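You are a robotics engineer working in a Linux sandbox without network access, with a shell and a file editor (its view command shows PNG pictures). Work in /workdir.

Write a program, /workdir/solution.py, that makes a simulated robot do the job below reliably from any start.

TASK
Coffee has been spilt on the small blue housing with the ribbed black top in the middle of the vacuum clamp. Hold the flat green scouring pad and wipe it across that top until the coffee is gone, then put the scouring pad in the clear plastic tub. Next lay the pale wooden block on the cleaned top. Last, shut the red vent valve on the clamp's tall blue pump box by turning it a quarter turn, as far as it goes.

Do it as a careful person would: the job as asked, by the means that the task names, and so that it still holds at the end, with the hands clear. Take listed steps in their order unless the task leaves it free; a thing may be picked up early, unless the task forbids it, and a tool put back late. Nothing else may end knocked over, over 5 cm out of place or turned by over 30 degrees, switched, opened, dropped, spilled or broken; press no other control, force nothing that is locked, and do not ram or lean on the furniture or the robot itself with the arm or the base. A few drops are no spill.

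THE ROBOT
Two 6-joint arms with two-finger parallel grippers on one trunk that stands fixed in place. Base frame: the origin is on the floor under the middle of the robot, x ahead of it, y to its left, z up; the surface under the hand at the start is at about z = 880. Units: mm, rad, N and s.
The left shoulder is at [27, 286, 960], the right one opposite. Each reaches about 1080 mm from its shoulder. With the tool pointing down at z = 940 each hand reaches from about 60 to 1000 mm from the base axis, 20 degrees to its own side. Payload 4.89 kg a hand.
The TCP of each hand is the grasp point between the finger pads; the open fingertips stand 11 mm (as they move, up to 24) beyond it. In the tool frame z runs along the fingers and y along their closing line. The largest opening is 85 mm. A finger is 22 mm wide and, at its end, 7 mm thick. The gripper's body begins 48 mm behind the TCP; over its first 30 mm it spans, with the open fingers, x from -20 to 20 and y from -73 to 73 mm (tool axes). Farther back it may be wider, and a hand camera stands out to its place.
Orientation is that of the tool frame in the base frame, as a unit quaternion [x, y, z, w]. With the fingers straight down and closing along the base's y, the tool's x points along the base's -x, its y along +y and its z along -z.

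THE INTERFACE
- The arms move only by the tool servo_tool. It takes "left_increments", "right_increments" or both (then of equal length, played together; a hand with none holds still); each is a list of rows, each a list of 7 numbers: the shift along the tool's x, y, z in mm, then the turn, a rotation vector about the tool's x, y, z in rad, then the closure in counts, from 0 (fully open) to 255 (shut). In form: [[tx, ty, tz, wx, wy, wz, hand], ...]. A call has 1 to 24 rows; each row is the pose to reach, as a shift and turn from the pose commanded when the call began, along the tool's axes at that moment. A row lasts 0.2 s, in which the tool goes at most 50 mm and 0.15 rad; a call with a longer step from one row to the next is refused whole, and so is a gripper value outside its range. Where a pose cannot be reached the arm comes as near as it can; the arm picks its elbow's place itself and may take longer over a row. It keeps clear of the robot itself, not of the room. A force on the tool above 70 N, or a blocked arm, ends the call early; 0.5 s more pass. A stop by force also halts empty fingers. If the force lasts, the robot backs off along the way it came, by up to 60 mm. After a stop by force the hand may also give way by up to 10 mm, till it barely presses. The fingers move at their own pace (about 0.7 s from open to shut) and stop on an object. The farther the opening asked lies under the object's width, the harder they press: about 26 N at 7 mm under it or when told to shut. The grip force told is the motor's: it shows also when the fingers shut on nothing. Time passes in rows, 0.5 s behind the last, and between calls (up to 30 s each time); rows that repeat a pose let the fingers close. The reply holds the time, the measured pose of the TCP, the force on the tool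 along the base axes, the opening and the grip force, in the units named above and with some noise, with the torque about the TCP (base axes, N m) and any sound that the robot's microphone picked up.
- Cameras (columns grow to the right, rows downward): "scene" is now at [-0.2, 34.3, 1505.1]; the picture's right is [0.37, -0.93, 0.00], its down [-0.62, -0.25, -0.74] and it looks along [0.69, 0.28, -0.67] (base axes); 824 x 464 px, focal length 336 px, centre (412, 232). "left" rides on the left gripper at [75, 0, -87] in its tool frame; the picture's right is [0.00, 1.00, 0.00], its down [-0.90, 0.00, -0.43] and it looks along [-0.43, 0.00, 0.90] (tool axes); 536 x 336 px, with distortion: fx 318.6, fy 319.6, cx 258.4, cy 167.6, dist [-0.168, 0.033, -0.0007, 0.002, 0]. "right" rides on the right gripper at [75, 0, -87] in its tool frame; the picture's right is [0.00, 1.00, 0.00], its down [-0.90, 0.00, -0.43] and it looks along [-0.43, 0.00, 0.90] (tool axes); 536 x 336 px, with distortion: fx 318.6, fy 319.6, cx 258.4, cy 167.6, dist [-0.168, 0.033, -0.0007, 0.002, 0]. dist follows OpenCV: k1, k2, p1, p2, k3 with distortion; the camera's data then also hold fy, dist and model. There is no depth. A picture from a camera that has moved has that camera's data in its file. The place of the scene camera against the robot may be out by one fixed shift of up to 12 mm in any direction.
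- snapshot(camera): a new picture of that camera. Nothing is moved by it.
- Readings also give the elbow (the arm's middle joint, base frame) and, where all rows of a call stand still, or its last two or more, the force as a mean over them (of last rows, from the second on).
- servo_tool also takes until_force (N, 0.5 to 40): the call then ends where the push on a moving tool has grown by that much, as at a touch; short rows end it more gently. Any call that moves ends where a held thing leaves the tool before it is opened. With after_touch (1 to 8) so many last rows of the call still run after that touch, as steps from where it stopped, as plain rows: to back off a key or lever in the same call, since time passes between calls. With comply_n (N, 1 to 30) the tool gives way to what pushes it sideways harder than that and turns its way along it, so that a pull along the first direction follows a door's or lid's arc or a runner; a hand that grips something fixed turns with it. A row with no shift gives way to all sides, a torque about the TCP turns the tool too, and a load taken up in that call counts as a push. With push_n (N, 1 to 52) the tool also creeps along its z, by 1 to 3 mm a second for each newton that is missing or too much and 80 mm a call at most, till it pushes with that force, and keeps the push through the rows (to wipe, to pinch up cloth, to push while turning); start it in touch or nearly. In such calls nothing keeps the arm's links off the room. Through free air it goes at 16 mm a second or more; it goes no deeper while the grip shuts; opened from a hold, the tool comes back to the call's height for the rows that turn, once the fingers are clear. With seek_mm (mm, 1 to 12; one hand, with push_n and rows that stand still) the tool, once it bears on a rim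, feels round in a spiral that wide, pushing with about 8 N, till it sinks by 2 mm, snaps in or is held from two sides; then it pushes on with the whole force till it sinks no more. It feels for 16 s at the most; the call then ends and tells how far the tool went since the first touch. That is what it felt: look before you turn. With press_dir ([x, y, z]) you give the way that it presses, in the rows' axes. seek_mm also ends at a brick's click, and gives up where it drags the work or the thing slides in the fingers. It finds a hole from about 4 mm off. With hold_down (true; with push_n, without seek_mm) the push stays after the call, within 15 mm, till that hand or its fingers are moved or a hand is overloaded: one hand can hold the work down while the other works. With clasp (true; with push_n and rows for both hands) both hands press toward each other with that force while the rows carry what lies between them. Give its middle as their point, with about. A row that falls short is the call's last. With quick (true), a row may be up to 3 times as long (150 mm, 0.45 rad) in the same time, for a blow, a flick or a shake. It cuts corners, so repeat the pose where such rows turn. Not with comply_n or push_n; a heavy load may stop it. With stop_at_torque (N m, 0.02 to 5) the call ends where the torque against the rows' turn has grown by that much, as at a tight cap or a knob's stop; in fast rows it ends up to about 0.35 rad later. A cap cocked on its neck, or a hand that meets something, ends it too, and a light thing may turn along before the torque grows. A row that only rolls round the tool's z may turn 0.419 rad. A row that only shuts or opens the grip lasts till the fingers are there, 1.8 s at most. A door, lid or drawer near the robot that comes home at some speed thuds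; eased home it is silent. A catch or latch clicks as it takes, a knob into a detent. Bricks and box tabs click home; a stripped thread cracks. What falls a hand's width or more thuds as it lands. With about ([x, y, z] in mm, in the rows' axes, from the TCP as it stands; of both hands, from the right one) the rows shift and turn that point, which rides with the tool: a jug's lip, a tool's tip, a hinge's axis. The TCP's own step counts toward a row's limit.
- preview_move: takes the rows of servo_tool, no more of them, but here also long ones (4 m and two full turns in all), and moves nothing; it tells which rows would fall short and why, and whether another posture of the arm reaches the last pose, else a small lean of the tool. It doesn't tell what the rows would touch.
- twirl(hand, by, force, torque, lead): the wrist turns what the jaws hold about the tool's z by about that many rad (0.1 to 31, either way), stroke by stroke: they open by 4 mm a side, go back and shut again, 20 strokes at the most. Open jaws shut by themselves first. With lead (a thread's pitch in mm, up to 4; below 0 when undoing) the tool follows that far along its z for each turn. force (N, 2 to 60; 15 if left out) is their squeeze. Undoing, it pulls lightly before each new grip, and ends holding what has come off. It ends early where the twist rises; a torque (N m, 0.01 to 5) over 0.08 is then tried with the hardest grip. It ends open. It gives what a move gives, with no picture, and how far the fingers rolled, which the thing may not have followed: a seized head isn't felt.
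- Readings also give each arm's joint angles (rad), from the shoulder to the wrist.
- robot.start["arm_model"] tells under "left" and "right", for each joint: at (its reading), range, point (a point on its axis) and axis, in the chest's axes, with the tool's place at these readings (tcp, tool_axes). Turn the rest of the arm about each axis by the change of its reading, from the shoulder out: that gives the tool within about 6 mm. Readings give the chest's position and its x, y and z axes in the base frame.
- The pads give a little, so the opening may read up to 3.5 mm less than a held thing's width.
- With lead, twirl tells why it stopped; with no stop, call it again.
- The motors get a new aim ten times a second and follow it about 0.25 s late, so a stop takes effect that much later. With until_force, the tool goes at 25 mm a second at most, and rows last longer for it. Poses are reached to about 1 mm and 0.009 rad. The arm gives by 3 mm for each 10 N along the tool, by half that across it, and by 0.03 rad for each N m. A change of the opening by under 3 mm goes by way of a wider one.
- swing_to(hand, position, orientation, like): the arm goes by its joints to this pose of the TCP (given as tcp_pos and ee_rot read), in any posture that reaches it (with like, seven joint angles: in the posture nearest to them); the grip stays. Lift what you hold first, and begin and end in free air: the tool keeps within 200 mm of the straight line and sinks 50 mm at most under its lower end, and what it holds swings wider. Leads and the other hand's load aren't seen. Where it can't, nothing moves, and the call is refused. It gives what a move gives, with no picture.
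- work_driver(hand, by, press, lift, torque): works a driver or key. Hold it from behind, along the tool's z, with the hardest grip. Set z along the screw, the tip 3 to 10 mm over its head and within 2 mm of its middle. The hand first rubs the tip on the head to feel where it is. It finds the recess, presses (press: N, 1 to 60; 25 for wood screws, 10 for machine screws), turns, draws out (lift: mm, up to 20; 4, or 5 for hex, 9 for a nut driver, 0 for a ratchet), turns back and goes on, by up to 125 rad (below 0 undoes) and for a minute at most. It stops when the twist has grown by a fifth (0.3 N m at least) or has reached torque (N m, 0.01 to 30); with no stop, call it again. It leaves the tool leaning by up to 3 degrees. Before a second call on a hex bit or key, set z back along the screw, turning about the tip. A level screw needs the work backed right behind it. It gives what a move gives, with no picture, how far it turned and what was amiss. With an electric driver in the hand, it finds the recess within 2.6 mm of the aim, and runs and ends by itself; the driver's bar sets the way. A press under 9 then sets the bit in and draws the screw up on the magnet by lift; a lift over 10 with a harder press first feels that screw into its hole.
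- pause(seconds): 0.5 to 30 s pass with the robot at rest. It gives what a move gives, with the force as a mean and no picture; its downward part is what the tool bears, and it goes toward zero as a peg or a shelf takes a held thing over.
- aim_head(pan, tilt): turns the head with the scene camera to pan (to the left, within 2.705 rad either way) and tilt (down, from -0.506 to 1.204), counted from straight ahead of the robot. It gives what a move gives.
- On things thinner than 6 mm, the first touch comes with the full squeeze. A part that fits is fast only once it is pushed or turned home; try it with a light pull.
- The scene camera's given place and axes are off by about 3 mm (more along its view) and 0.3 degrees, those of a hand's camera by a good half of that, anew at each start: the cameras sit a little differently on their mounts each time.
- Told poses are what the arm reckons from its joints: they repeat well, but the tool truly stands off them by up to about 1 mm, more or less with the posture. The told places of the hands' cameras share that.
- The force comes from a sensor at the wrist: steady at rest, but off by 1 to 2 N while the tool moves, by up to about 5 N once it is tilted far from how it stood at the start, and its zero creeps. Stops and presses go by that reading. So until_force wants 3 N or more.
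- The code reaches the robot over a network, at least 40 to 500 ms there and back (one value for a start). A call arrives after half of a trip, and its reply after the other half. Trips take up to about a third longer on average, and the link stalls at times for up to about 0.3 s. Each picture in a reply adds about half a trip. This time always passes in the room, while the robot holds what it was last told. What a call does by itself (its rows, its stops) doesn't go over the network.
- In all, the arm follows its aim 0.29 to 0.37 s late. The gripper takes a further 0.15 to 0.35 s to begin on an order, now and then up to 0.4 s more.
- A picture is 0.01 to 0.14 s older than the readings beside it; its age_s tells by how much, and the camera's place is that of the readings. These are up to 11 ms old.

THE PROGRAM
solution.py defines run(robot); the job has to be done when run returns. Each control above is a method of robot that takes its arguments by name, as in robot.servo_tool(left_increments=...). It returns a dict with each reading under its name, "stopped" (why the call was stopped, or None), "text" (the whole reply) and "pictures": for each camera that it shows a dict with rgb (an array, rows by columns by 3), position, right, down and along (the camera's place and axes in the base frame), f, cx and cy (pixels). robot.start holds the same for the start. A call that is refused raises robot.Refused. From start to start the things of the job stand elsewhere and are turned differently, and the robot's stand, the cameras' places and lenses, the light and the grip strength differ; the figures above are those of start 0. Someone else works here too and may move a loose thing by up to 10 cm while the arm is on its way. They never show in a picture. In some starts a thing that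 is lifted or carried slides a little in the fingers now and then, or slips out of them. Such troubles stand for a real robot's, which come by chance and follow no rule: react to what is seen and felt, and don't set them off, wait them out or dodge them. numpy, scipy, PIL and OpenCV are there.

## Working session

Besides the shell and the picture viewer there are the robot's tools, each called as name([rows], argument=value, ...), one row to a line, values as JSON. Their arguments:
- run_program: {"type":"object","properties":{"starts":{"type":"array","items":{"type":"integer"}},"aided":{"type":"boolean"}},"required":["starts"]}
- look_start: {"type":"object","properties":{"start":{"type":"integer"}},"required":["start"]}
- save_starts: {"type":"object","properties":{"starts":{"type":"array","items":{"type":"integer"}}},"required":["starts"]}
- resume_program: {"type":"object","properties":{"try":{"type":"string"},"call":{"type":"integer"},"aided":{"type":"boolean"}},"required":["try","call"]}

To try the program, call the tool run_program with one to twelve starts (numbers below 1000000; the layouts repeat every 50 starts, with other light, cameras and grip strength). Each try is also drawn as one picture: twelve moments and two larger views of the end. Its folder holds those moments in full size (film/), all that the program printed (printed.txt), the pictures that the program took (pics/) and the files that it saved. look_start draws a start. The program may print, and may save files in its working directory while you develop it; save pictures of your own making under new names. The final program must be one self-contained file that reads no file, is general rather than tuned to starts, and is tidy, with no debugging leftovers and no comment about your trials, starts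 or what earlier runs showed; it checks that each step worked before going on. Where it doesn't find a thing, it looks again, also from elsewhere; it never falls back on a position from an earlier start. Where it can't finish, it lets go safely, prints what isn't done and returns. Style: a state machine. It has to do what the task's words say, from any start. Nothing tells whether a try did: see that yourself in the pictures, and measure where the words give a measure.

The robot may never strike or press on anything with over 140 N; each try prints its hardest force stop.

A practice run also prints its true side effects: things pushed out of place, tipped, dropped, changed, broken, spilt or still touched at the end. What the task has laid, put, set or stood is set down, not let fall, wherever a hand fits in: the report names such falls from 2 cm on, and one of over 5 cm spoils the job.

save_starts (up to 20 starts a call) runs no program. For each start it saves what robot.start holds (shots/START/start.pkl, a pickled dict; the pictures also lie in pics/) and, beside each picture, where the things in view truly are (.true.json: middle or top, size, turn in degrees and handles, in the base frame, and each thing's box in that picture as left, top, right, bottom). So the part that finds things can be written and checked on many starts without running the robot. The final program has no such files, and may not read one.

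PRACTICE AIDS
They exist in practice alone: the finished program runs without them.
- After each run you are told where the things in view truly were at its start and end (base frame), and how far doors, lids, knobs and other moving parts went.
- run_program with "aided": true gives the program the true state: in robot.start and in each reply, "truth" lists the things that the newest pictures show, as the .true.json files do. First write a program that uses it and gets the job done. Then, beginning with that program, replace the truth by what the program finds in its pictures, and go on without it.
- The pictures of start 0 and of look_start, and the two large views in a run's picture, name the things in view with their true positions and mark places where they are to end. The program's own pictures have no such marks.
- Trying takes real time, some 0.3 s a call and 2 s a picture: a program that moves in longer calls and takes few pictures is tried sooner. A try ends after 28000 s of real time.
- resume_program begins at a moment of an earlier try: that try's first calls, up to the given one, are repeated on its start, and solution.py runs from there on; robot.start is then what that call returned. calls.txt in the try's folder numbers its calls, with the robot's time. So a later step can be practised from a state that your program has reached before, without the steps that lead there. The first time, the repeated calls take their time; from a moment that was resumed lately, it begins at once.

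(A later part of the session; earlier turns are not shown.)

```bash
cd /workdir && cat build.sh && cat src/a_head.py src/b_vision.py
```

```text
#!/bin/sh
cd /workdir; cat src/a_head.py src/b_vision.py src/c_arm.py src/d_plan.py src/e_job.py > final.py
if [ "$1" = final ]; then cp final.py solution.py; else cat final.py dev.py $2 > solution.py; fi
python3 -m py_compile solution.py && wc -l final.py
"""Wipe the vacuum clamp's top, put the pad in the tub, lay the block on the top, shut the vent valve.

The pad is too wide and too flat to be taken from above, so the left hand slides it until it
overhangs the bench's front edge and takes it there. Lengths are in mm, in the base frame.
"""
from collections import Counter
from contextlib import suppress
from dataclasses import dataclass, replace
from itertools import product
from typing import Callable

import cv2
import numpy as np
from scipy import ndimage, optimize
from scipy.spatial.transform import Rotation

BENCH_Z = 880.0
PLATE_Z = BENCH_Z + 10      # the top of the clamp's base plate
UP = np.array([0.0, 0.0, 1.0])


# ---------------------------------------------------------------- geometry

def unit(v):
    return v / np.linalg.norm(v)


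def level(azimuth):
    return np.array([np.cos(azimuth), np.sin(azimuth), 0.0])


def azimuth_of(v):
    return float(np.arctan2(v[1], v[0]))


def wrap(angle, period=2 * np.pi):
    return (angle + period / 2) % period - period / 2


def turn(axis, angle):
    return Rotation.from_rotvec(axis * angle).as_matrix()


def at_height(point, z):
    return np.array([point[0], point[1], z], float)


@dataclass
class Pose:
    """A frame: its origin, and its axes as columns."""
    p: np.ndarray
    R: np.ndarray

    def __matmul__(self, other):
        return Pose(self.at(other.p), self.R @ other.R)

    def at(self, local):
        return np.asarray(local, float) @ self.R.T + self.p

    def local(self, points):
        return (np.asarray(points, float) - self.p) @ self.R

    def inverse(self):
        return Pose(-self.p @ self.R, self.R.T)

    def shifted(self, by):
        return Pose(self.p + by, self.R)

    def spun(self, angle):
        return Pose(self.p, self.R @ turn(UP, angle))

    @property
    def yaw(self):
        return azimuth_of(self.R[:, 0])


def flat(point, yaw=0.0):
    return Pose(np.asarray(point, float), turn(UP, yaw))


def lattice(xs, ys):
    """Points of the plane z = 0, indexed [x, y]."""
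    x, y = np.meshgrid(xs, ys, indexing='ij')
    return np.stack([x, y, np.zeros_like(x)], -1).astype(float)


def box_corners(half, height):
    """The corners of a box, from the middle of its top."""
    return [[sx * half[0], sy * half[1], z] for sx in (-1, 1) for sy in (-1, 1) for z in (0, -height)]


@dataclass
class Box:
    """Something that stands upright: the middle of its top, and its half sizes."""
    pose: Pose
    half: tuple

    @property
    def top(self):
        return self.pose.p[2]

    def beside(self, points):
        """How far the points are outside its outline, seen from above."""
        return (np.abs(self.pose.local(points)[..., :2]) - self.half).max(-1)

    def gap(self, centres, yaw, half):
        """Its distance from rectangles at these centres; below 0 where they overlap."""
        own, other = self.pose.R[:2, :2], turn(UP, yaw)[:2, :2]
        axes = np.hstack([own, other])
        reach = np.abs(axes.T @ own) @ self.half + np.abs(axes.T @ other) @ half
        return (np.abs((centres - self.pose.p)[..., :2] @ axes) - reach).max(-1)


def clearance(centres, yaw, half, boxes):
    return np.min([box.gap(centres, yaw, half) for box in boxes], 0)


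def room(points, boxes):
    """The distance of each point from the nearest box; below 0 inside one."""
    return np.min([np.maximum(box.beside(points), points[..., 2] - box.top) for box in boxes], 0)


def ground(points, boxes, margin=0.0):
    """The height of what stands under each point, or within the margin of it."""
    return np.max([np.where(box.beside(points) < margin, box.top, BENCH_Z) for box in boxes], 0)


# ---------------------------------------------------------------- vision

class View:
    """A picture with its camera. `opening` tells where a hand's own fingers hide it."""

    def __init__(self, picture, opening=None):
        self.rgb = np.array(picture['rgb'], np.float32)
        self.origin = np.asarray(picture['position'], float)
        self.axes = np.array([picture['right'], picture['down'], picture['along']], float)
        self.focal = np.array([picture['f'], picture.get('fy', picture['f'])], float)
        self.centre = np.array([picture['cx'], picture['cy']], float)
        self.dist = np.asarray(picture.get('dist', np.zeros(5)), float)
        if opening is not None:
            rows, cols = np.indices(self.rgb.shape[:2])
            aside, below = np.abs(cols - self.centre[0]), rows - 188 - 0.2 * opening
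            fingers = (below > 0) & (aside > 1.25 * opening - 8) & (aside < 1.25 * opening + 34 + 1.3 * below)
            held_pad = (opening < PAD.height) & (aside < 16)
            self.rgb[fingers | held_pad] = np.nan

    def colours(self, points):
        """The colour seen at each point of a 2-D array of points; NaN where it is out of sight."""
        x, y, depth = np.moveaxis((points - self.origin) @ self.axes.T, -1, 0)
        x, y = x / np.maximum(depth, 1.0), y / np.maximum(depth, 1.0)
        k1, k2, p1, p2, k3 = self.dist
        r2 = x * x + y * y
        radial = 1 + r2 * (k1 + r2 * (k2 + r2 * k3))
        u = (x * radial + 2 * p1 * x * y + p2 * (r2 + 2 * x * x)) * self.focal[0] + self.centre[0]
        v = (y * radial + 2 * p2 * x * y + p1 * (r2 + 2 * y * y)) * self.focal[1] + self.centre[1]
        height, width = self.rgb.shape[:2]
        seen = (depth > 1) & (u >= 0) & (u <= width - 1) & (v >= 0) & (v <= height - 1)
        u, v = (np.where(seen, a, 0).astype(np.float32) for a in (u, v))
        colours = cv2.remap(self.rgb, u, v, cv2.INTER_LINEAR)
        colours[~seen] = np.nan
        return colours

    def pixel_size(self, point):
        return float((point - self.origin) @ self.axes[2] / self.focal[0])


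def excess(rgb, channel):
    """How far one channel stands out over both others, as a share of the brightness."""
    return (rgb[..., channel] - np.delete(rgb, channel, -1).max(-1)) / (rgb.sum(-1) + 30)


def redness(rgb):
    return excess(rgb, 0) - np.abs(rgb[..., 1] - rgb[..., 2]) / (rgb.sum(-1) + 30)


def greenness(rgb):
    return excess(rgb, 1)


def blueness(rgb):
    return excess(rgb, 2)


def brightness(rgb):
    return np.log(rgb.mean(-1) + 20)


def warmth(rgb):
    return np.log((rgb[..., 0] + 10) / (rgb[..., 2] + 10))


def looks_green(inside, around):
    return np.mean(greenness(inside) > 0.08) > 0.75


def looks_white(inside, around):
    return (np.percentile(warmth(inside), 60) < np.percentile(warmth(around), 70) - 0.12
            and np.median(blueness(inside)) < 0.05
            and np.median(brightness(inside)) > np.median(brightness(around)) - 0.15)


def looks_wooden(inside, around):
    dark, light = np.percentile(brightness(inside), [4, 96])
    return (light - dark < 0.45 and np.median(greenness(inside)) < 0.06
            and np.median(warmth(inside)) > max(0.05, np.median(warmth(around)) - 0.18))


def looks_dark(inside, around):
    return np.percentile(inside[:, 2], 25) < 0.8 * np.median(around[:, 2])


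@dataclass(frozen=True)
class Shape:
    """A box-like thing. Its pose is the middle of its top face, with x along its length."""
    name: str
    half: tuple         # half length and half width of the top
    height: float
    corner: float       # length at each corner that is no straight edge
    cue: Callable       # a measure of colour that falls by 1 or more across the outline
    plausible: Callable
    foot: tuple = None  # half sizes at the bottom, where the sides look like the top
    stands_on: float = BENCH_Z

    @property
    def top(self):
        return self.stands_on + self.height


PAD = Shape('pad', (75, 50), 9, 6, lambda c: np.clip(greenness(c), 0.02, 0.2) / 0.1, looks_green, (75, 50))
TUB = Shape('tub', (81, 60.7), 50, 22, lambda c: (brightness(c) - 2 * warmth(c)) / 0.3, looks_white, (68, 50))
BLOCK = Shape('block', (76, 30), 36, 4, lambda c: brightness(c) / 0.08, looks_wooden)
BLOCK_ON_EDGE = replace(BLOCK, half=(76, 18), height=60)
POD = Shape('ribbed top', (69, 69), 10, 6, lambda c: -np.log(c[..., 2] + 20) / 0.3, looks_dark, (69, 69), BENCH_Z + 75)

SIDES = [(0, 1), (1, 1), (0, -1), (1, -1)]      # (axis, sign) of each side's outward normal


def rough_places(view, shape, plane, span, count=10, cell=3.0):
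    """Poses in the plane, within `span` of its origin, where the cue falls across all four sides."""
    rim = int(np.hypot(*shape.half) / cell) + 2
    nx, ny = (int(s / cell) for s in span)
    grid = lattice(np.arange(-nx - rim, nx + rim + 1) * cell, np.arange(-ny - rim, ny + rim + 1) * cell)
    cue = cv2.GaussianBlur(shape.cue(view.colours(plane.at(grid))), (5, 5), 1.0)
    slope = np.nan_to_num(np.stack(np.gradient(cue), -1)) * 3
    yaws = np.radians(np.arange(0, 180, 5))
    scores = []
    for yaw in yaws:
        axes = turn(UP, yaw)[:2, :2].T.astype(np.float32)
        rise = [np.tanh(slope @ axis) for axis in axes]
        sides = []
        for axis, sign in SIDES:
            length = shape.half[1 - axis] - shape.corner
            spots = [axes[axis] * sign * shape.half[axis] + axes[1 - axis] * s for s in np.linspace(-length, length, 8)]
            cells = np.rint(np.array(spots) / cell).astype(int) + rim
            sides.append(sum(rise[axis][i:i + 2 * nx + 1, j:j + 2 * ny + 1] for i, j in cells) * (-sign / 8))
        scores.append(sum(sides) / 4 + 0.5 * np.min(sides, 0))
    best, which = np.max(scores, 0), np.argmax(scores, 0)
    places = []
    while len(places) < count and best.max() > 0.25:
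        i, j = np.unravel_index(best.argmax(), best.shape)
        places.append(plane @ flat([(i - nx) * cell, (j - ny) * cell, 0], yaws[which[i, j]]))
        best[max(i - 3, 0):i + 4, max(j - 3, 0):j + 4] = 0
    return places


def outline_offsets(view, shape, pose, width, pieces=10):
    """For pieces of the outline: their response to (dx, dy, dyaw), and the offset and strength of the edge there."""
    eye, pixel = pose.local(view.origin), view.pixel_size(pose.p)
    step = pixel / 3
    across = np.arange(-width - 2 * pixel, width + 2 * pixel, step)
    responses, offsets, strengths = [], [], []
    for axis, sign in SIDES:
        normal, tangent = np.eye(3)[axis] * sign, np.eye(3)[1 - axis]
        half, depth = shape.half, 0.0
        if shape.foot and (eye @ normal - half[axis]) * shape.height > (half[axis] - shape.foot[axis]) * eye[2]:
            half, depth = shape.foot, shape.height
        along = np.linspace(-1, 1, pieces * 6) * (half[1 - axis] - shape.corner)
        spots = normal * half[axis] + tangent * along[:, None] - UP * depth
        cue = shape.cue(view.colours(pose.at(spots[:, None] + normal * across[:, None])))
        fall = -ndimage.gaussian_filter1d(cue.reshape(pieces, 6, -1).mean(1), 2.5, order=1, mode='nearest') * 10
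        strengths.append(fall.max(1))
        offsets.append(across[np.nan_to_num(fall).argmax(1)])
        lever = np.cross(spots.reshape(pieces, 6, 3).mean(1), normal)[:, 2]
        responses.append(np.column_stack([np.tile(normal[:2], (pieces, 1)), lever]))
    return np.concatenate(responses), np.concatenate(offsets), np.concatenate(strengths)


def fit_outline(view, shape, pose):
    """Settles a rough pose onto the picture's edges. Returns it with the share of the outline that fits."""
    pixel = view.pixel_size(pose.p)
    for width in (8.0, 5.0, 3.0):
        responses, offsets, strengths = outline_offsets(view, shape, pose, width)
        trust = np.clip(np.nan_to_num(strengths), 0, 1)
        model = np.column_stack([responses, np.ones(len(offsets))])
        change = np.zeros(4)
        for spread in (4.0, 2.0, 1.0, 1.0):
            weighted = model.T * trust / (1 + ((offsets - model @ change) / (spread * max(pixel, 1))) ** 2)
            change = np.linalg.solve(weighted @ model + np.diag([0.05, 0.05, 100, 1]), weighted @ offsets)
        pose = pose @ flat([change[0], change[1], 0], change[2])
    fitting = (np.abs(offsets - model @ change) < 0.5 + 0.7 * pixel) * np.clip(2 * trust, 0, 1)
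    if abs(change[3]) > 0.045 * np.mean(shape.half) + 1.2 * pixel:
        return pose, 0.0
    return pose, fitting.sum() / max(np.isfinite(strengths).sum(), 0.8 * len(fitting))


def oversize(view, shape, pose):
    """The share by which the shape looks larger than it is."""
    offsets = outline_offsets(view, shape, pose, 6.0)[1].reshape(len(SIDES), -1)
    return float(np.median(offsets / [[shape.half[axis]] for axis, _ in SIDES]))


def right_colours(view, shape, pose):
    grid = lattice(np.arange(-shape.half[0] - 30, shape.half[0] + 31, 4), np.arange(-shape.half[1] - 30, shape.half[1] + 31, 4))
    colours = view.colours(pose.at(grid))
    beyond = (np.abs(grid[..., :2]) - shape.half).max(-1)
    seen = np.isfinite(colours[..., 0])
    inside, around = colours[seen & (beyond < -6)], colours[seen & (beyond > 10)]
    return len(inside) > 0.6 * np.sum(beyond < -6) and len(around) > 50 and shape.plausible(inside, around)


def locate(view, shape, plane, span=(130, 130), least=0.65, accept=lambda pose: True):
    """The pose of the shape whose top lies in the plane, or None."""
    fits = [fit_outline(view, shape, place) for place in rough_places(view, shape, plane, span)]
    for pose, share in sorted(fits, key=lambda fit: -fit[1]):
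        if share >= least and right_colours(view, shape, pose) and accept(pose):
            return pose
    return None


def amid_blue_parts(view, pod):
    """Whether the blue control strip and pump box show where they belong before and behind this top."""
    tint = warmth(view.colours(pod.p + np.array([[[-165, 25, -55], [270, 35, 85]]])))
    return abs(wrap(pod.yaw, np.pi / 2)) < 0.25 and np.any(tint < -0.12) and not np.any(tint > 0)


def bench_edge(view, nearest, farthest):
    """The x between these two where the wooden top ends toward the robot, or None."""
    xs = np.arange(nearest, farthest, 0.5)
    colours = view.colours(lattice(xs, view.origin[1] + np.arange(-200, 200, 4)) + UP * BENCH_Z)
    rise = ndimage.gaussian_filter1d(np.maximum(colours[..., 0] - colours[..., 2], 0), 2.5, axis=0, order=1, mode='nearest')
    seen = np.isfinite(rise).sum(1)
    strength = np.nansum(np.clip(rise, -6, 6), 1) / np.maximum(seen, 25)
    best = int(strength.argmax())
    return float(xs[best]) if strength[best] > 0.8 and 0 < best < len(xs) - 1 else None


def pad_lies_at(view, pad):
    """Whether the picture is green inside this outline of the pad and nowhere around it."""
    grid = lattice(np.arange(-111, 112, 3), np.arange(-87, 88, 3))
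    green = greenness(view.colours(pad.at(grid)))
    beyond = (np.abs(grid[..., :2]) - PAD.half).max(-1)
    inside, around = green[beyond < -4], green[beyond > 12]
    return np.sum(inside < 0.06) + np.sum(around > 0.1) <= 0.06 * np.isfinite(inside).sum()


def green_patch(view, middle, span, step):
    """The points of the largest green patch in the level plane round `middle`; None if it is too small for the pad."""
    grid = lattice(*(np.arange(-reach, reach, step) for reach in span)) + middle
    green = greenness(view.colours(grid))
    parts, count = ndimage.label(ndimage.binary_opening(green > 0.1, np.ones((3, 3))))
    if not count:
        return None
    patch = grid[parts == 1 + np.bincount(parts.ravel())[1:].argmax()]
    return patch if len(patch) * step ** 2 > 1500 else None


def loose_pad(view, patch):
    """The pad's pose however it lies or leans, from the outline of its patch; None if that isn't all of it."""
    ways = np.array([level(azimuth) for azimuth in np.radians(np.arange(0, 360, 5))]).T
    extent = (patch @ ways).max(0)
    corners = [corner for cut in ((0.3, 5), (5, 0.3)) for corner in box_corners(np.subtract(PAD.half, cut), PAD.height)]
    long_axis = np.linalg.eigh(np.cov(patch.T))[1][:, -1]

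    def pose_of(values):
        return Pose(values[:3], turn(UP, azimuth_of(long_axis)) @ turn(values[3:], 1))

    def misfit(values):
        rays = pose_of(values).at(corners) - view.origin
        shadows = view.origin + rays * (patch[0, 2] - view.origin[2]) / rays[:, 2:]
        return (shadows @ ways).max(0) - extent

    fits = [optimize.least_squares(misfit, [*patch.mean(0), *tilt], x_scale=[50, 50, 50, 1, 1, 1], max_nfev=40)
            for tilt in product((-0.5, 0.5), (-0.5, 0.5), (0.01, 1.4))]
    best = min(fits, key=lambda fit: fit.cost)
    pose = pose_of(best.x)
    if pose.R[2, 2] < 0:
        pose = pose @ Pose(-PAD.height * UP, np.diag([1.0, -1.0, -1.0]))
    return pose if best.fun.std() < 1.2 and pose.at(corners)[:, 2].min() > BENCH_Z - 15 else None


def coffee_area(view, pod):
    """The brown area on the ribbed top, in square mm."""
    grid = lattice(np.arange(-62, 63), np.arange(-62, 63))
    tint = warmth(cv2.GaussianBlur(view.colours(pod.at(grid)), (5, 5), 1.2))
    return int(ndimage.binary_opening(tint > np.nanpercentile(tint, 20) + 0.25, np.ones((3, 3))).sum())


def locate_valve(view, guess):
    """The red knob seen from above: its axis, with x along its bar. None if it isn't there."""
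    steps = np.arange(-50, 50.1, 0.5)
    grid = lattice(steps, steps) + guess
    colours = np.nan_to_num(view.colours(grid))
    parts, count = ndimage.label(ndimage.binary_closing(redness(colours) > 0.11, np.ones((9, 9))))
    if not count:
        return None
    knob = ndimage.binary_fill_holes(parts == 1 + np.bincount(parts.ravel())[1:].argmax())
    depth = ndimage.distance_transform_edt(knob) * 0.5
    if not 10 < depth.max() < 20:
        return None
    centre = grid[depth > depth.max() - 1].mean(0)
    face = np.linalg.norm(grid - centre, axis=-1) < depth.max() - 3.5
    dx, dy = np.gradient(cv2.GaussianBlur(colours.mean(-1), (0, 0), 1.5))
    return flat(centre, np.angle(np.sum((dy - 1j * dx)[face] ** 2)) / 2)
```

```bash
cd /workdir && cat src/c_arm.py src/d_plan.py
```

```text
# ---------------------------------------------------------------- arms

WRIST_BEHIND_TCP = 242.0
WRIST_LINK = 100.0
WRIST_OFFSET = 130.0        # of the wrist from the plane of the arm
MAX_STRETCH = 808.0         # from the shoulder to the forearm's end
MAX_ROLL = 2.93
MAST = np.array([-78.0, 0.0, 0.0])
CAMERA = np.array([75.0, 0.0, -87.0])
CAMERA_LEAN = np.radians(18)
LOOK_HEIGHT = 240.0
# The clamp's parts, from the middle of the ribbed top: x, y, height of the top, half sizes.
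CLAMP_PARTS = {'plate': (66, 0, -75, (274, 130)), 'housing': (0, 0, 0, (70, 70)), 'strip': (-165, 0, -40, (36, 112)),
               'hose': (147, 0, -50, (78, 6)), 'pump box': (262, 0, 107, (54, 92)),
               'front bolt': (-110, 119, -69, (7, 7)), 'rear bolt': (198, 119, -69, (7, 7))}


class Setback(Exception):
    """A step didn't go as planned."""


class Dropped(Setback):
    """What the hand held has left it."""


def fingertip(opening):
    """How far the fingertips stand beyond the TCP."""
    return float(np.interp(opening, [0, 20, 40, 52, 60, 70, 80, 85], [24, 23.8, 22.5, 20.8, 19, 16.5, 13, 11]))


def finger_spread(opening, height):
    """Half the hand's width along the closing line, this far behind the fingertips."""
    return max(opening / 2 + np.interp(height, [0, 30, 45], [7, 14, 32]), np.interp(height, [10, 80], [0, 64]))


def hand_points(opening):
    """Points on the fingers, the palm, the camera and the wrist, in the tool's axes."""
    tip = fingertip(opening)
    rings = [(0, np.interp(h, [35, 60], [11, 20]), finger_spread(opening, h), tip - h) for h in (0, 15, 30, 45, 60, 80)]
    rings += [(0, 11, opening / 2, tip), (0, 11, opening / 2, tip - 20), (0, 20, 20, -48), (80, 20, 28, -62), (0, 55, 55, -200)]
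    return np.array([[middle + sx * x, sy * y, z] for middle, x, y, z in rings for sx in (-1, 0, 1) for sy in (-1, 1)])


SHUT_HAND, OPEN_HAND = hand_points(0), hand_points(85)


def fingers_down(yaw, lean=0.0):
    """The tool's axes with the camera on the side opposite to `yaw`, the fingers leaning toward the camera."""
    return turn(UP, yaw) @ np.diag([-1.0, 1.0, -1.0]) @ turn(np.eye(3)[1], lean)


def rotation_near(R, previous):
    """The rotation vector of R, carried on past half a turn where `previous` leads that way."""
    short = Rotation.from_matrix(R).as_rotvec()
    long = short * (1 - 2 * np.pi / max(np.linalg.norm(short), 1e-9))
    return min(short, long, key=lambda rotation: np.linalg.norm(rotation - previous))


def subdivide(start, poses, step, turn_step):
    rows = []
    for goal in poses:
        rotation = Rotation.from_matrix(start.R.T @ goal.R).as_rotvec()
        count = int(max(np.linalg.norm(goal.p - start.p) / step, np.linalg.norm(rotation) / turn_step)) + 1
        rows += [Pose(start.p + (goal.p - start.p) * k / count, start.R @ turn(rotation, k / count))
                 for k in range(1, count + 1)]
        start = goal
    return rows


class Cell:
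    """The link to the robot, its newest readings, and where the clamp stands."""

    def __init__(self, robot):
        self.robot = robot
        self.readings = dict(robot.start)
        self.pod = None
        self.clamp = []         # a Box for each part
        self.drop_site = None   # where something has just left a hand

    def call(self, control, **arguments):
        try:
            reply = getattr(self.robot, control)(**arguments)
        except self.robot.Refused as refusal:
            raise Setback(f'{control} was refused: {refusal}') from refusal
        self.readings.update(reply)
        return reply

    def place_clamp(self, pod):
        self.pod = pod
        self.clamp = [Box(pod @ flat([x, y, z]), half) for x, y, z, half in CLAMP_PARTS.values()]

    def lift_for_travel(self, points):
        floor = np.maximum(ground(points, self.clamp, 25), TUB.top - 15) + 45 if self.clamp else BENCH_Z + 250
        return max((floor - points[:, 2]).max(), 0.0)


class Arm:
    def __init__(self, cell, name):
        self.cell, self.name = cell, name
        self.side = 1 if name == 'left' else -1
        self.base = np.add(cell.readings['chest position'], cell.readings['arm_model'][name]['point'][0])
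        self.opening = 85.0
        self.load = None                    # corners of the held thing, in the tool's axes
        self.camera_error = np.zeros(3)     # in the tool's axes

    def reading(self, name):
        return np.asarray(self.cell.readings[f'{self.name}_{name}'], float)

    @property
    def pose(self):
        return Pose(self.reading('tcp_pos'), Rotation.from_quat(self.reading('ee_rot')).as_matrix())

    @property
    def points(self):
        return np.vstack([SHUT_HAND, OPEN_HAND] + ([] if self.load is None else [self.load]))

    def grips(self, least, most):
        return least <= self.reading('grip_width') <= most and self.reading('finger_force') > 3

    # Where the arm can go

    def posture(self, p, z):
        """For a TCP and finger direction: the wrist from the base, the arm plane's normal, the wrist link."""
        wrist = p - WRIST_BEHIND_TCP * z - self.base
        heading = azimuth_of(wrist) + self.side * np.arcsin(min(WRIST_OFFSET / np.hypot(*wrist[:2]), 1.0))
        normal = level(heading + np.pi / 2)
        return wrist, normal, unit(np.cross(z, normal))

    def roll(self, pose):
        """The last joint's angle."""
        link = self.posture(pose.p, pose.R[:, 2])[2]
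        return float(np.arctan2(-link @ pose.R[:, 1], -link @ pose.R[:, 0]))

    def strain(self, pose):
        """Small for a comfortable pose, infinite for one that the arm can't take."""
        wrist, normal, link = self.posture(pose.p, pose.R[:, 2])
        stretch = np.linalg.norm(np.cross(wrist - WRIST_LINK * link, normal))
        other_shoulder = self.base * [1, -0.68, 1]
        roll = abs(self.roll(pose))
        slack = np.array([MAX_STRETCH - stretch,
                          np.hypot(*wrist[:2]) - np.interp(wrist[2], [70, 180, 300], [280, 215, 195]),
                          np.hypot(*(wrist + self.base - MAST)[:2]) - 88,
                          np.hypot(*(wrist + self.base - other_shoulder)[:2]) - 190,
                          (MAX_ROLL - roll) * 100])
        if slack.min() < 0 or (self.cell.clamp and room(pose.at(SHUT_HAND), self.cell.clamp).min() < -15):
            return np.inf
        return float(np.exp(-slack / 25).sum() + 0.03 * roll ** 2)

    def effort(self, pose):
        return self.strain(pose) + 0.15 * abs(self.roll(pose) - self.roll(self.pose))

    def route(self, goal):
        """Poses that swing the wrist round the base to above the goal, high enough over everything."""
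        start = self.pose
        ends = []
        for pose in (start, goal):
            wrist = self.posture(pose.p, pose.R[:, 2])[0]
            ends.append([azimuth_of(wrist), np.hypot(*wrist[:2]), pose.p[2], self.roll(pose), *pose.R[:, 2]])
        poses = []
        for bearing, radius, height, roll, *z in np.linspace(*ends, 60):
            z = unit(np.array(z))
            p = at_height(self.base + level(bearing) * radius + WRIST_BEHIND_TCP * z, height)
            x = -turn(-z, roll) @ self.posture(p, z)[2]
            poses.append(Pose(p, np.column_stack([x, np.cross(z, x), z])))
        heights = np.array([pose.p[2] + self.cell.lift_for_travel(pose.at(self.points)) for pose in poses])
        heights = np.minimum(np.maximum.accumulate(heights), np.maximum.accumulate(heights[::-1])[::-1])
        route = []
        for pose, height in zip(poses, heights):
            pose = Pose(at_height(pose.p, height), pose.R)
            if len(route) > 1 and len(subdivide(route[-2], [pose], 34, 0.125)) == 1:
                route.pop()
            route.append(pose)
        return route

    def can_follow(self, poses):
        picks = np.unique(np.linspace(0, len(poses) - 1, 24).round().astype(int))
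        rows = self.rows([poses[k] for k in picks], [self.opening] * len(picks))
        return 'fall short' not in self.cell.call('preview_move', **rows)['text']

    def choose(self, plans, costs=None):
        """Index of the easiest plan (a pose to travel to, and poses that follow it) that the arm can carry out."""
        efforts = np.array([self.effort(plan[0]) + max(map(self.strain, plan)) for plan in plans])
        efforts += 0 if costs is None else costs
        for index in np.argsort(efforts)[:12]:
            if np.isfinite(efforts[index]) and self.can_follow(self.route(plans[index][0]) + plans[index]):
                return int(index)
        raise Setback(f'the {self.name} arm finds no way there')

    # Moving

    def rows(self, poses, openings):
        here, rows, rotation = self.pose.inverse(), [], np.zeros(3)
        for pose, opening in zip(poses, openings):
            step = here @ pose
            rotation = rotation_near(step.R, rotation)
            rows.append([*step.p, *rotation, (85 - opening) * 3])
        return {f'{self.name}_increments': np.array(rows).tolist()}

    def play(self, poses, openings, **options):
        """Runs one row a pose. Returns whether the force or torque asked for in `options` ended it."""
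        for first in range(0, len(poses), 24):
            part = slice(first, first + 24)
            stopped = self.cell.call('servo_tool', **self.rows(poses[part], openings[part]), **options)['stopped']
            self.opening = openings[part][-1]
            if self.load is not None and ('left the tool' in (stopped or '') or self.reading('grip_width') < 2):
                self.load, self.cell.drop_site = None, self.pose.p
                raise Dropped(f'it slipped out of the {self.name} hand')
            if stopped and 'asked' in stopped:
                return True
            if stopped:
                raise Setback(stopped)
            if 'push_n' not in options and np.linalg.norm(self.pose.p - poses[part][-1].p) > 8:
                raise Setback(f'the {self.name} arm fell short')
        return False

    def move(self, *poses, step=34.0, turn_step=0.125, opening=None, **options):
        poses = subdivide(self.pose, poses, step, turn_step)
        return self.play(poses, [self.opening if opening is None else opening] * len(poses), **options)

    def shift(self, by, **options):
        return self.move(self.pose.shifted(by), **options)

    def travel(self, goal, opening=None):
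        """Goes to the goal, or to a safe height above it."""
        self.move(*self.route(goal), opening=opening)

    def feel_to(self, goal, force=5.0, step=5.0):
        """Moves slowly; returns whether something was touched on the way."""
        return self.move(goal, step=step, until_force=force)

    def set_jaws(self, opening):
        self.play([self.pose], [opening])

    def let_go(self):
        self.load = None
        self.set_jaws(min(float(self.reading('grip_width')) + 22, 85))

    # Looking

    def picture(self):
        picture = self.cell.call('snapshot', camera=self.name)['pictures'][self.name]
        view = View(picture, float(self.reading('grip_width')))
        view.origin = view.origin - self.pose.R @ self.camera_error
        return view

    def look_down(self, point, height=LOOK_HEIGHT, yaws=np.radians(np.arange(0, 360, 30))):
        """A picture from straight above the point."""
        turns = [fingers_down(yaw, CAMERA_LEAN) for yaw in yaws]
        plans = [[Pose(point + UP * height - R @ CAMERA, R)] for R in turns]
        self.travel(plans[self.choose(plans)][0], opening=85.0 if self.load is None else None)
        return self.picture()

    def calibrate(self, shape, first):
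        """Measures what was just seen from the other side too: the difference is the error of the camera's mount."""
        before = self.pose.R
        opposite = azimuth_of(before[:, 0]) + np.radians([-50, -25, 0, 25, 50])
        view = self.look_down(first.p, yaws=opposite)
        second = locate(view, shape, first, (30, 30))
        after = self.pose.R
        if second is None or np.linalg.norm(first.p - second.p) > 16:
            raise Setback(f'two views of the {shape.name} disagree')
        across, along = np.hsplit(turn(np.eye(3)[1], -CAMERA_LEAN), [2])
        error = across @ np.linalg.lstsq((before - after) @ across, first.p - second.p, rcond=None)[0]
        self.camera_error = self.camera_error + error - along[:, 0] * oversize(view, shape, second) * (view.origin - second.p)[2]
        return second.shifted(-after @ error)


# ---------------------------------------------------------------- planning for the pad

SCOOP_BITE = 26.0               # how far the lower finger reaches under the pad to lift it
FULL_BITE = 46.0                # how far the fingers reach over the pad to work with it
SCOOP = np.radians(35)          # the fingers' slant when they take the pad
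SCOOP_OPENING = 60.0
PUSH_RADIUS = 224.0             # the least distance of a pushing hand from its arm's base
BALANCE = 14.0                  # how far the pad's middle stays behind the bench's edge
DRAG_RADIUS = 55.0              # the lever of the friction that resists the pad's turning
SKIM = 2.0                      # the height of pushing fingertips over the ground


@dataclass
class Edge:
    """The pad as seen from one of its edges: `frame` has x from that edge across the pad."""
    frame: Pose
    depth: float    # half size across
    width: float    # half size along the edge

    @property
    def lift(self):
        """How far the pad has to be hinged up here till the slanted hand lines up with it."""
        return max(SCOOP + np.arcsin(self.frame.R[2, 0]), 0.0)

    def near_edge(self, raised, offset=0.0):
        """A point of the edge's underside, with the pad hinged up about its far edge."""
        span = 2 * self.depth
        return self.frame.at([self.depth - span * np.cos(raised), offset, span * np.sin(raised) - PAD.height])

    def hinged(self, raised):
        R = self.frame.R @ turn(np.eye(3)[1], raised)
        return Pose(self.near_edge(raised) + R @ [self.depth, 0, PAD.height], R)

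    def scoop_pose(self, offset, raised, opening):
        """The slanted hand with its lower finger under the edge."""
        along, across, normal = self.hinged(self.lift).R.T
        p = self.near_edge(raised, offset) + along * (SCOOP_BITE - fingertip(opening)) + normal * opening / 2
        return Pose(p, np.column_stack([across, normal, along]))

    def scoop_entry(self, offset):
        """Poses before and under the overhanging edge."""
        under = self.scoop_pose(offset, 0.0, SCOOP_OPENING).shifted(-8 * self.frame.R[:, 2])
        return [under.shifted(-40 * self.frame.R[:, 0]), under]


def edges_of(pad):
    return [Edge(pad.spun(k * np.pi / 2), PAD.half[k % 2], PAD.half[1 - k % 2]) for k in range(4)]


def scoop_options(arm, pad, boxes, margin):
    """(cost, edge, offset along it) for each edge that has room for a finger under it."""
    options, hand = [], hand_points(SCOOP_OPENING)
    offsets = np.array(sorted(range(-30, 31, 3), key=abs), float)
    for edge in edges_of(pad):
        if edge.lift > SCOOP + 0.15 or abs(edge.frame.R[2, 1]) > 0.3:
            continue
        swept = np.vstack([pose.at(hand) for pose in edge.scoop_entry(0)])
        free = room(swept + offsets[:, None, None] * edge.frame.R[:, 1], boxes).min(1) > margin
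        if free.any():
            offset = offsets[free][0]
            options.append((max(map(arm.strain, edge.scoop_entry(offset))) + abs(offset) / 40, edge, offset))
    return sorted((option for option in options if np.isfinite(option[0])), key=lambda option: option[0])


def push_opening(edge):
    return min(2 * edge.width - 32, 78.0)


def push_poses(edge, stand_off):
    """The two ways in which both fingertips can stand beside this edge."""
    p = at_height(edge.frame.at([-edge.depth - 11 - stand_off, 0, 0]), BENCH_Z + SKIM + fingertip(push_opening(edge)))
    return [Pose(p, fingers_down(edge.frame.yaw + flip)) for flip in (0.0, np.pi)]


def finger_room(centres, edge, boxes):
    """How far the pushing fingers, which spread upward, stay from other things with the pad at these centres."""
    fingers = centres - edge.frame.R[:, 0] * (edge.depth + 12)
    return np.min([box.gap(fingers, edge.frame.yaw, (12, finger_spread(push_opening(edge), box.top - BENCH_Z - SKIM)))
                   for box in boxes], 0)


def plan_push(arm, pad, bench, boxes, barred_yaws, barred_ys, cell=5.0, reach=110, most=4):
    """The first of a few pushes along the pad's axes that bring it to where it can be taken: (edge, length), or None.

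    The cost of reaching such a place is worked backward over a grid of pad places, one push at a time.
    """
    steps = cell * np.arange(-reach, reach + 1)
    places = pad.at(lattice(steps, steps))
    inland = -bench.beside(places)

    to_go = np.full(inland.shape, np.inf)
    for index in map(tuple, np.argwhere((inland >= BALANCE) & (inland < BALANCE + 20))):
        place = places[index]
        if -100 < place[1] < arm.base[1] - 30 and all(abs(place[1] - y) > 25 for y in barred_ys):
            options = scoop_options(arm, Pose(place, pad.R), [bench] + boxes, 8.0)
            under_shoulder = max(300 - np.hypot(*(place - arm.base)[:2]), 0)
            to_go[index] = 500 * options[0][0] - 3 * inland[index] + 5 * under_shoulder if options else np.inf

    moves = []
    for edge in edges_of(pad):
        fingers = finger_room(places, edge, boxes)
        space = np.minimum(clearance(places, pad.yaw, PAD.half, boxes), fingers)
        radius = np.linalg.norm((places - edge.frame.R[:, 0] * (edge.depth + 12) - arm.base)[..., :2], axis=-1)
        toll = cell * (1 + np.interp(space, [-7, -3, 3, 15], [80, 30, 4, 0], left=np.inf)
                       + np.interp(radius, [PUSH_RADIUS, PUSH_RADIUS + 20], [5, 0], left=np.inf)
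                       + np.interp(inland, [BALANCE - 1, BALANCE, 40], [1000, 3, 0], left=np.inf))
        entry = np.interp(fingers, [6, 22], [700, 250], left=np.inf) + np.where(radius < PUSH_RADIUS + 6, np.inf, 0)
        if any(abs(wrap(edge.frame.yaw - yaw)) < 0.3 for yaw in barred_yaws):
            entry[reach, reach] = np.inf
        moves.append((edge, toll, entry))

    first, least = None, np.inf
    for _, (quarters, (edge, *grids)) in product(range(most), enumerate(moves)):
        best, toll, entry = (np.rot90(grid, -quarters) for grid in (to_go, *grids))     # the push runs along axis 0
        from_here = entry[reach, reach] + np.cumsum(toll[reach + 1:, reach]) + best[reach + 1:, reach]
        if from_here.min() < least:
            first, least = (edge, cell * (1 + from_here.argmin())), from_here.min()
        onward = np.full(len(steps), np.inf)
        for i in range(len(steps) - 2, -1, -1):
            onward = toll[i + 1] + np.minimum(onward, best[i + 1])
            best[i] = np.minimum(best[i], entry[i] + onward)
    return first


def shoved(edge, offset, steps):
    """The pad's poses as a finger pushes straight on at this place of the edge, 10 mm a step."""
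    poses = [edge.frame]
    for step in range(1, steps + 1):
        pad = poses[-1]
        x, y, _ = pad.local(edge.frame.at([-edge.depth, offset, 0]) + level(edge.frame.yaw) * 10 * step)
        advance = (x + edge.depth) / (1 + (y / DRAG_RADIUS) ** 2) if abs(y) < edge.width else 0.0
        poses.append(Pose(pad.p + level(pad.yaw) * advance, turn(UP, -y * advance / DRAG_RADIUS ** 2) @ pad.R))
    return poses


def plan_nudges(pad, bench, plate, boxes, stand_off=7.0):
    """Pushes that take a pad which lies on or against something toward free bench: (cost, opening, start, shift)."""
    nudges = []
    for edge, (spread, share) in product(edges_of(pad), ((True, 0), (False, 0), (False, -0.6), (False, 0.6))):
        opening, steps = (push_opening(edge), 22) if spread else (0.0, 7)       # fingers apart keep the pad straight
        way, offset = level(edge.frame.yaw), share * edge.width
        shifts = np.outer(10 * np.arange(steps + 1), way)

        body = lattice(np.linspace(-1, 1, 6) * edge.depth, np.linspace(-1, 1, 6) * edge.width).reshape(-1, 3) - 5 * UP
        course = np.array([pose.at(body) for pose in shoved(edge, offset, steps)])
        jammed = (room(course, boxes) < np.minimum(room(course[0], boxes), 0) - 4).any(1)
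        jammed |= bench.beside(course.mean(1)) > max(bench.beside(pad.p), -60) + 1
        burden = (np.maximum(plate.half[1] + 60 - plate.pose.local(course)[..., 1], 0) + 0.05 * course[..., 0]
                  + 2 * sum(np.maximum(45 - box.beside(course), 0) for box in boxes if box.top > PLATE_Z + 10)).mean(1)

        rim = edge.frame.at([[-edge.depth, offset, z] for z in (0, -PAD.height)])
        behind = min(rim, key=lambda point: point @ way) - way * (11 + stand_off)
        for quarters in range(0, 4, 2 if spread else 1):
            hand = Pose(at_height(behind, fingertip(opening)), fingers_down(edge.frame.yaw + quarters * np.pi / 2))
            swept = hand.at(hand_points(opening)) + shifts[:, None]
            swept[1:] += way * stand_off
            tips = np.maximum.accumulate((ground(swept, boxes, 3) - swept[..., 2]).max(1)) + SKIM
            tips = np.maximum(tips, rim[:, 2].max() - 18)
            overlap = rim[:, 2].max() - tips
            cost = burden + 0.15 * np.arange(steps + 1) + 3 * np.maximum(5 - overlap, 0) + 2 * (not spread)
            cost[np.logical_or.accumulate(jammed | (overlap < 0))] = np.inf
            best = 3 + int(cost[3:].argmin())
            if np.isfinite(cost[best]):
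                nudges.append((cost[best], opening, hand.shifted(tips[best] * UP), shifts[best] + way * stand_off))
    return nudges


def leaning_in(tub):
    """The pad is longer than the tub's floor: it lies with one end on the floor and the other on the rim."""
    R = tub.R @ turn(np.eye(3)[1], np.radians(21))
    foot = tub.at([52, 0, 4 - TUB.height])
    return Pose(foot + R @ [-PAD.half[0], 0, PAD.height], R)


def lies_in(pad, tub):
    x, y, z = tub.local(pad.at(-PAD.height / 2 * UP))
    return abs(x) < 45 and abs(y) < 30 and z < -4
```

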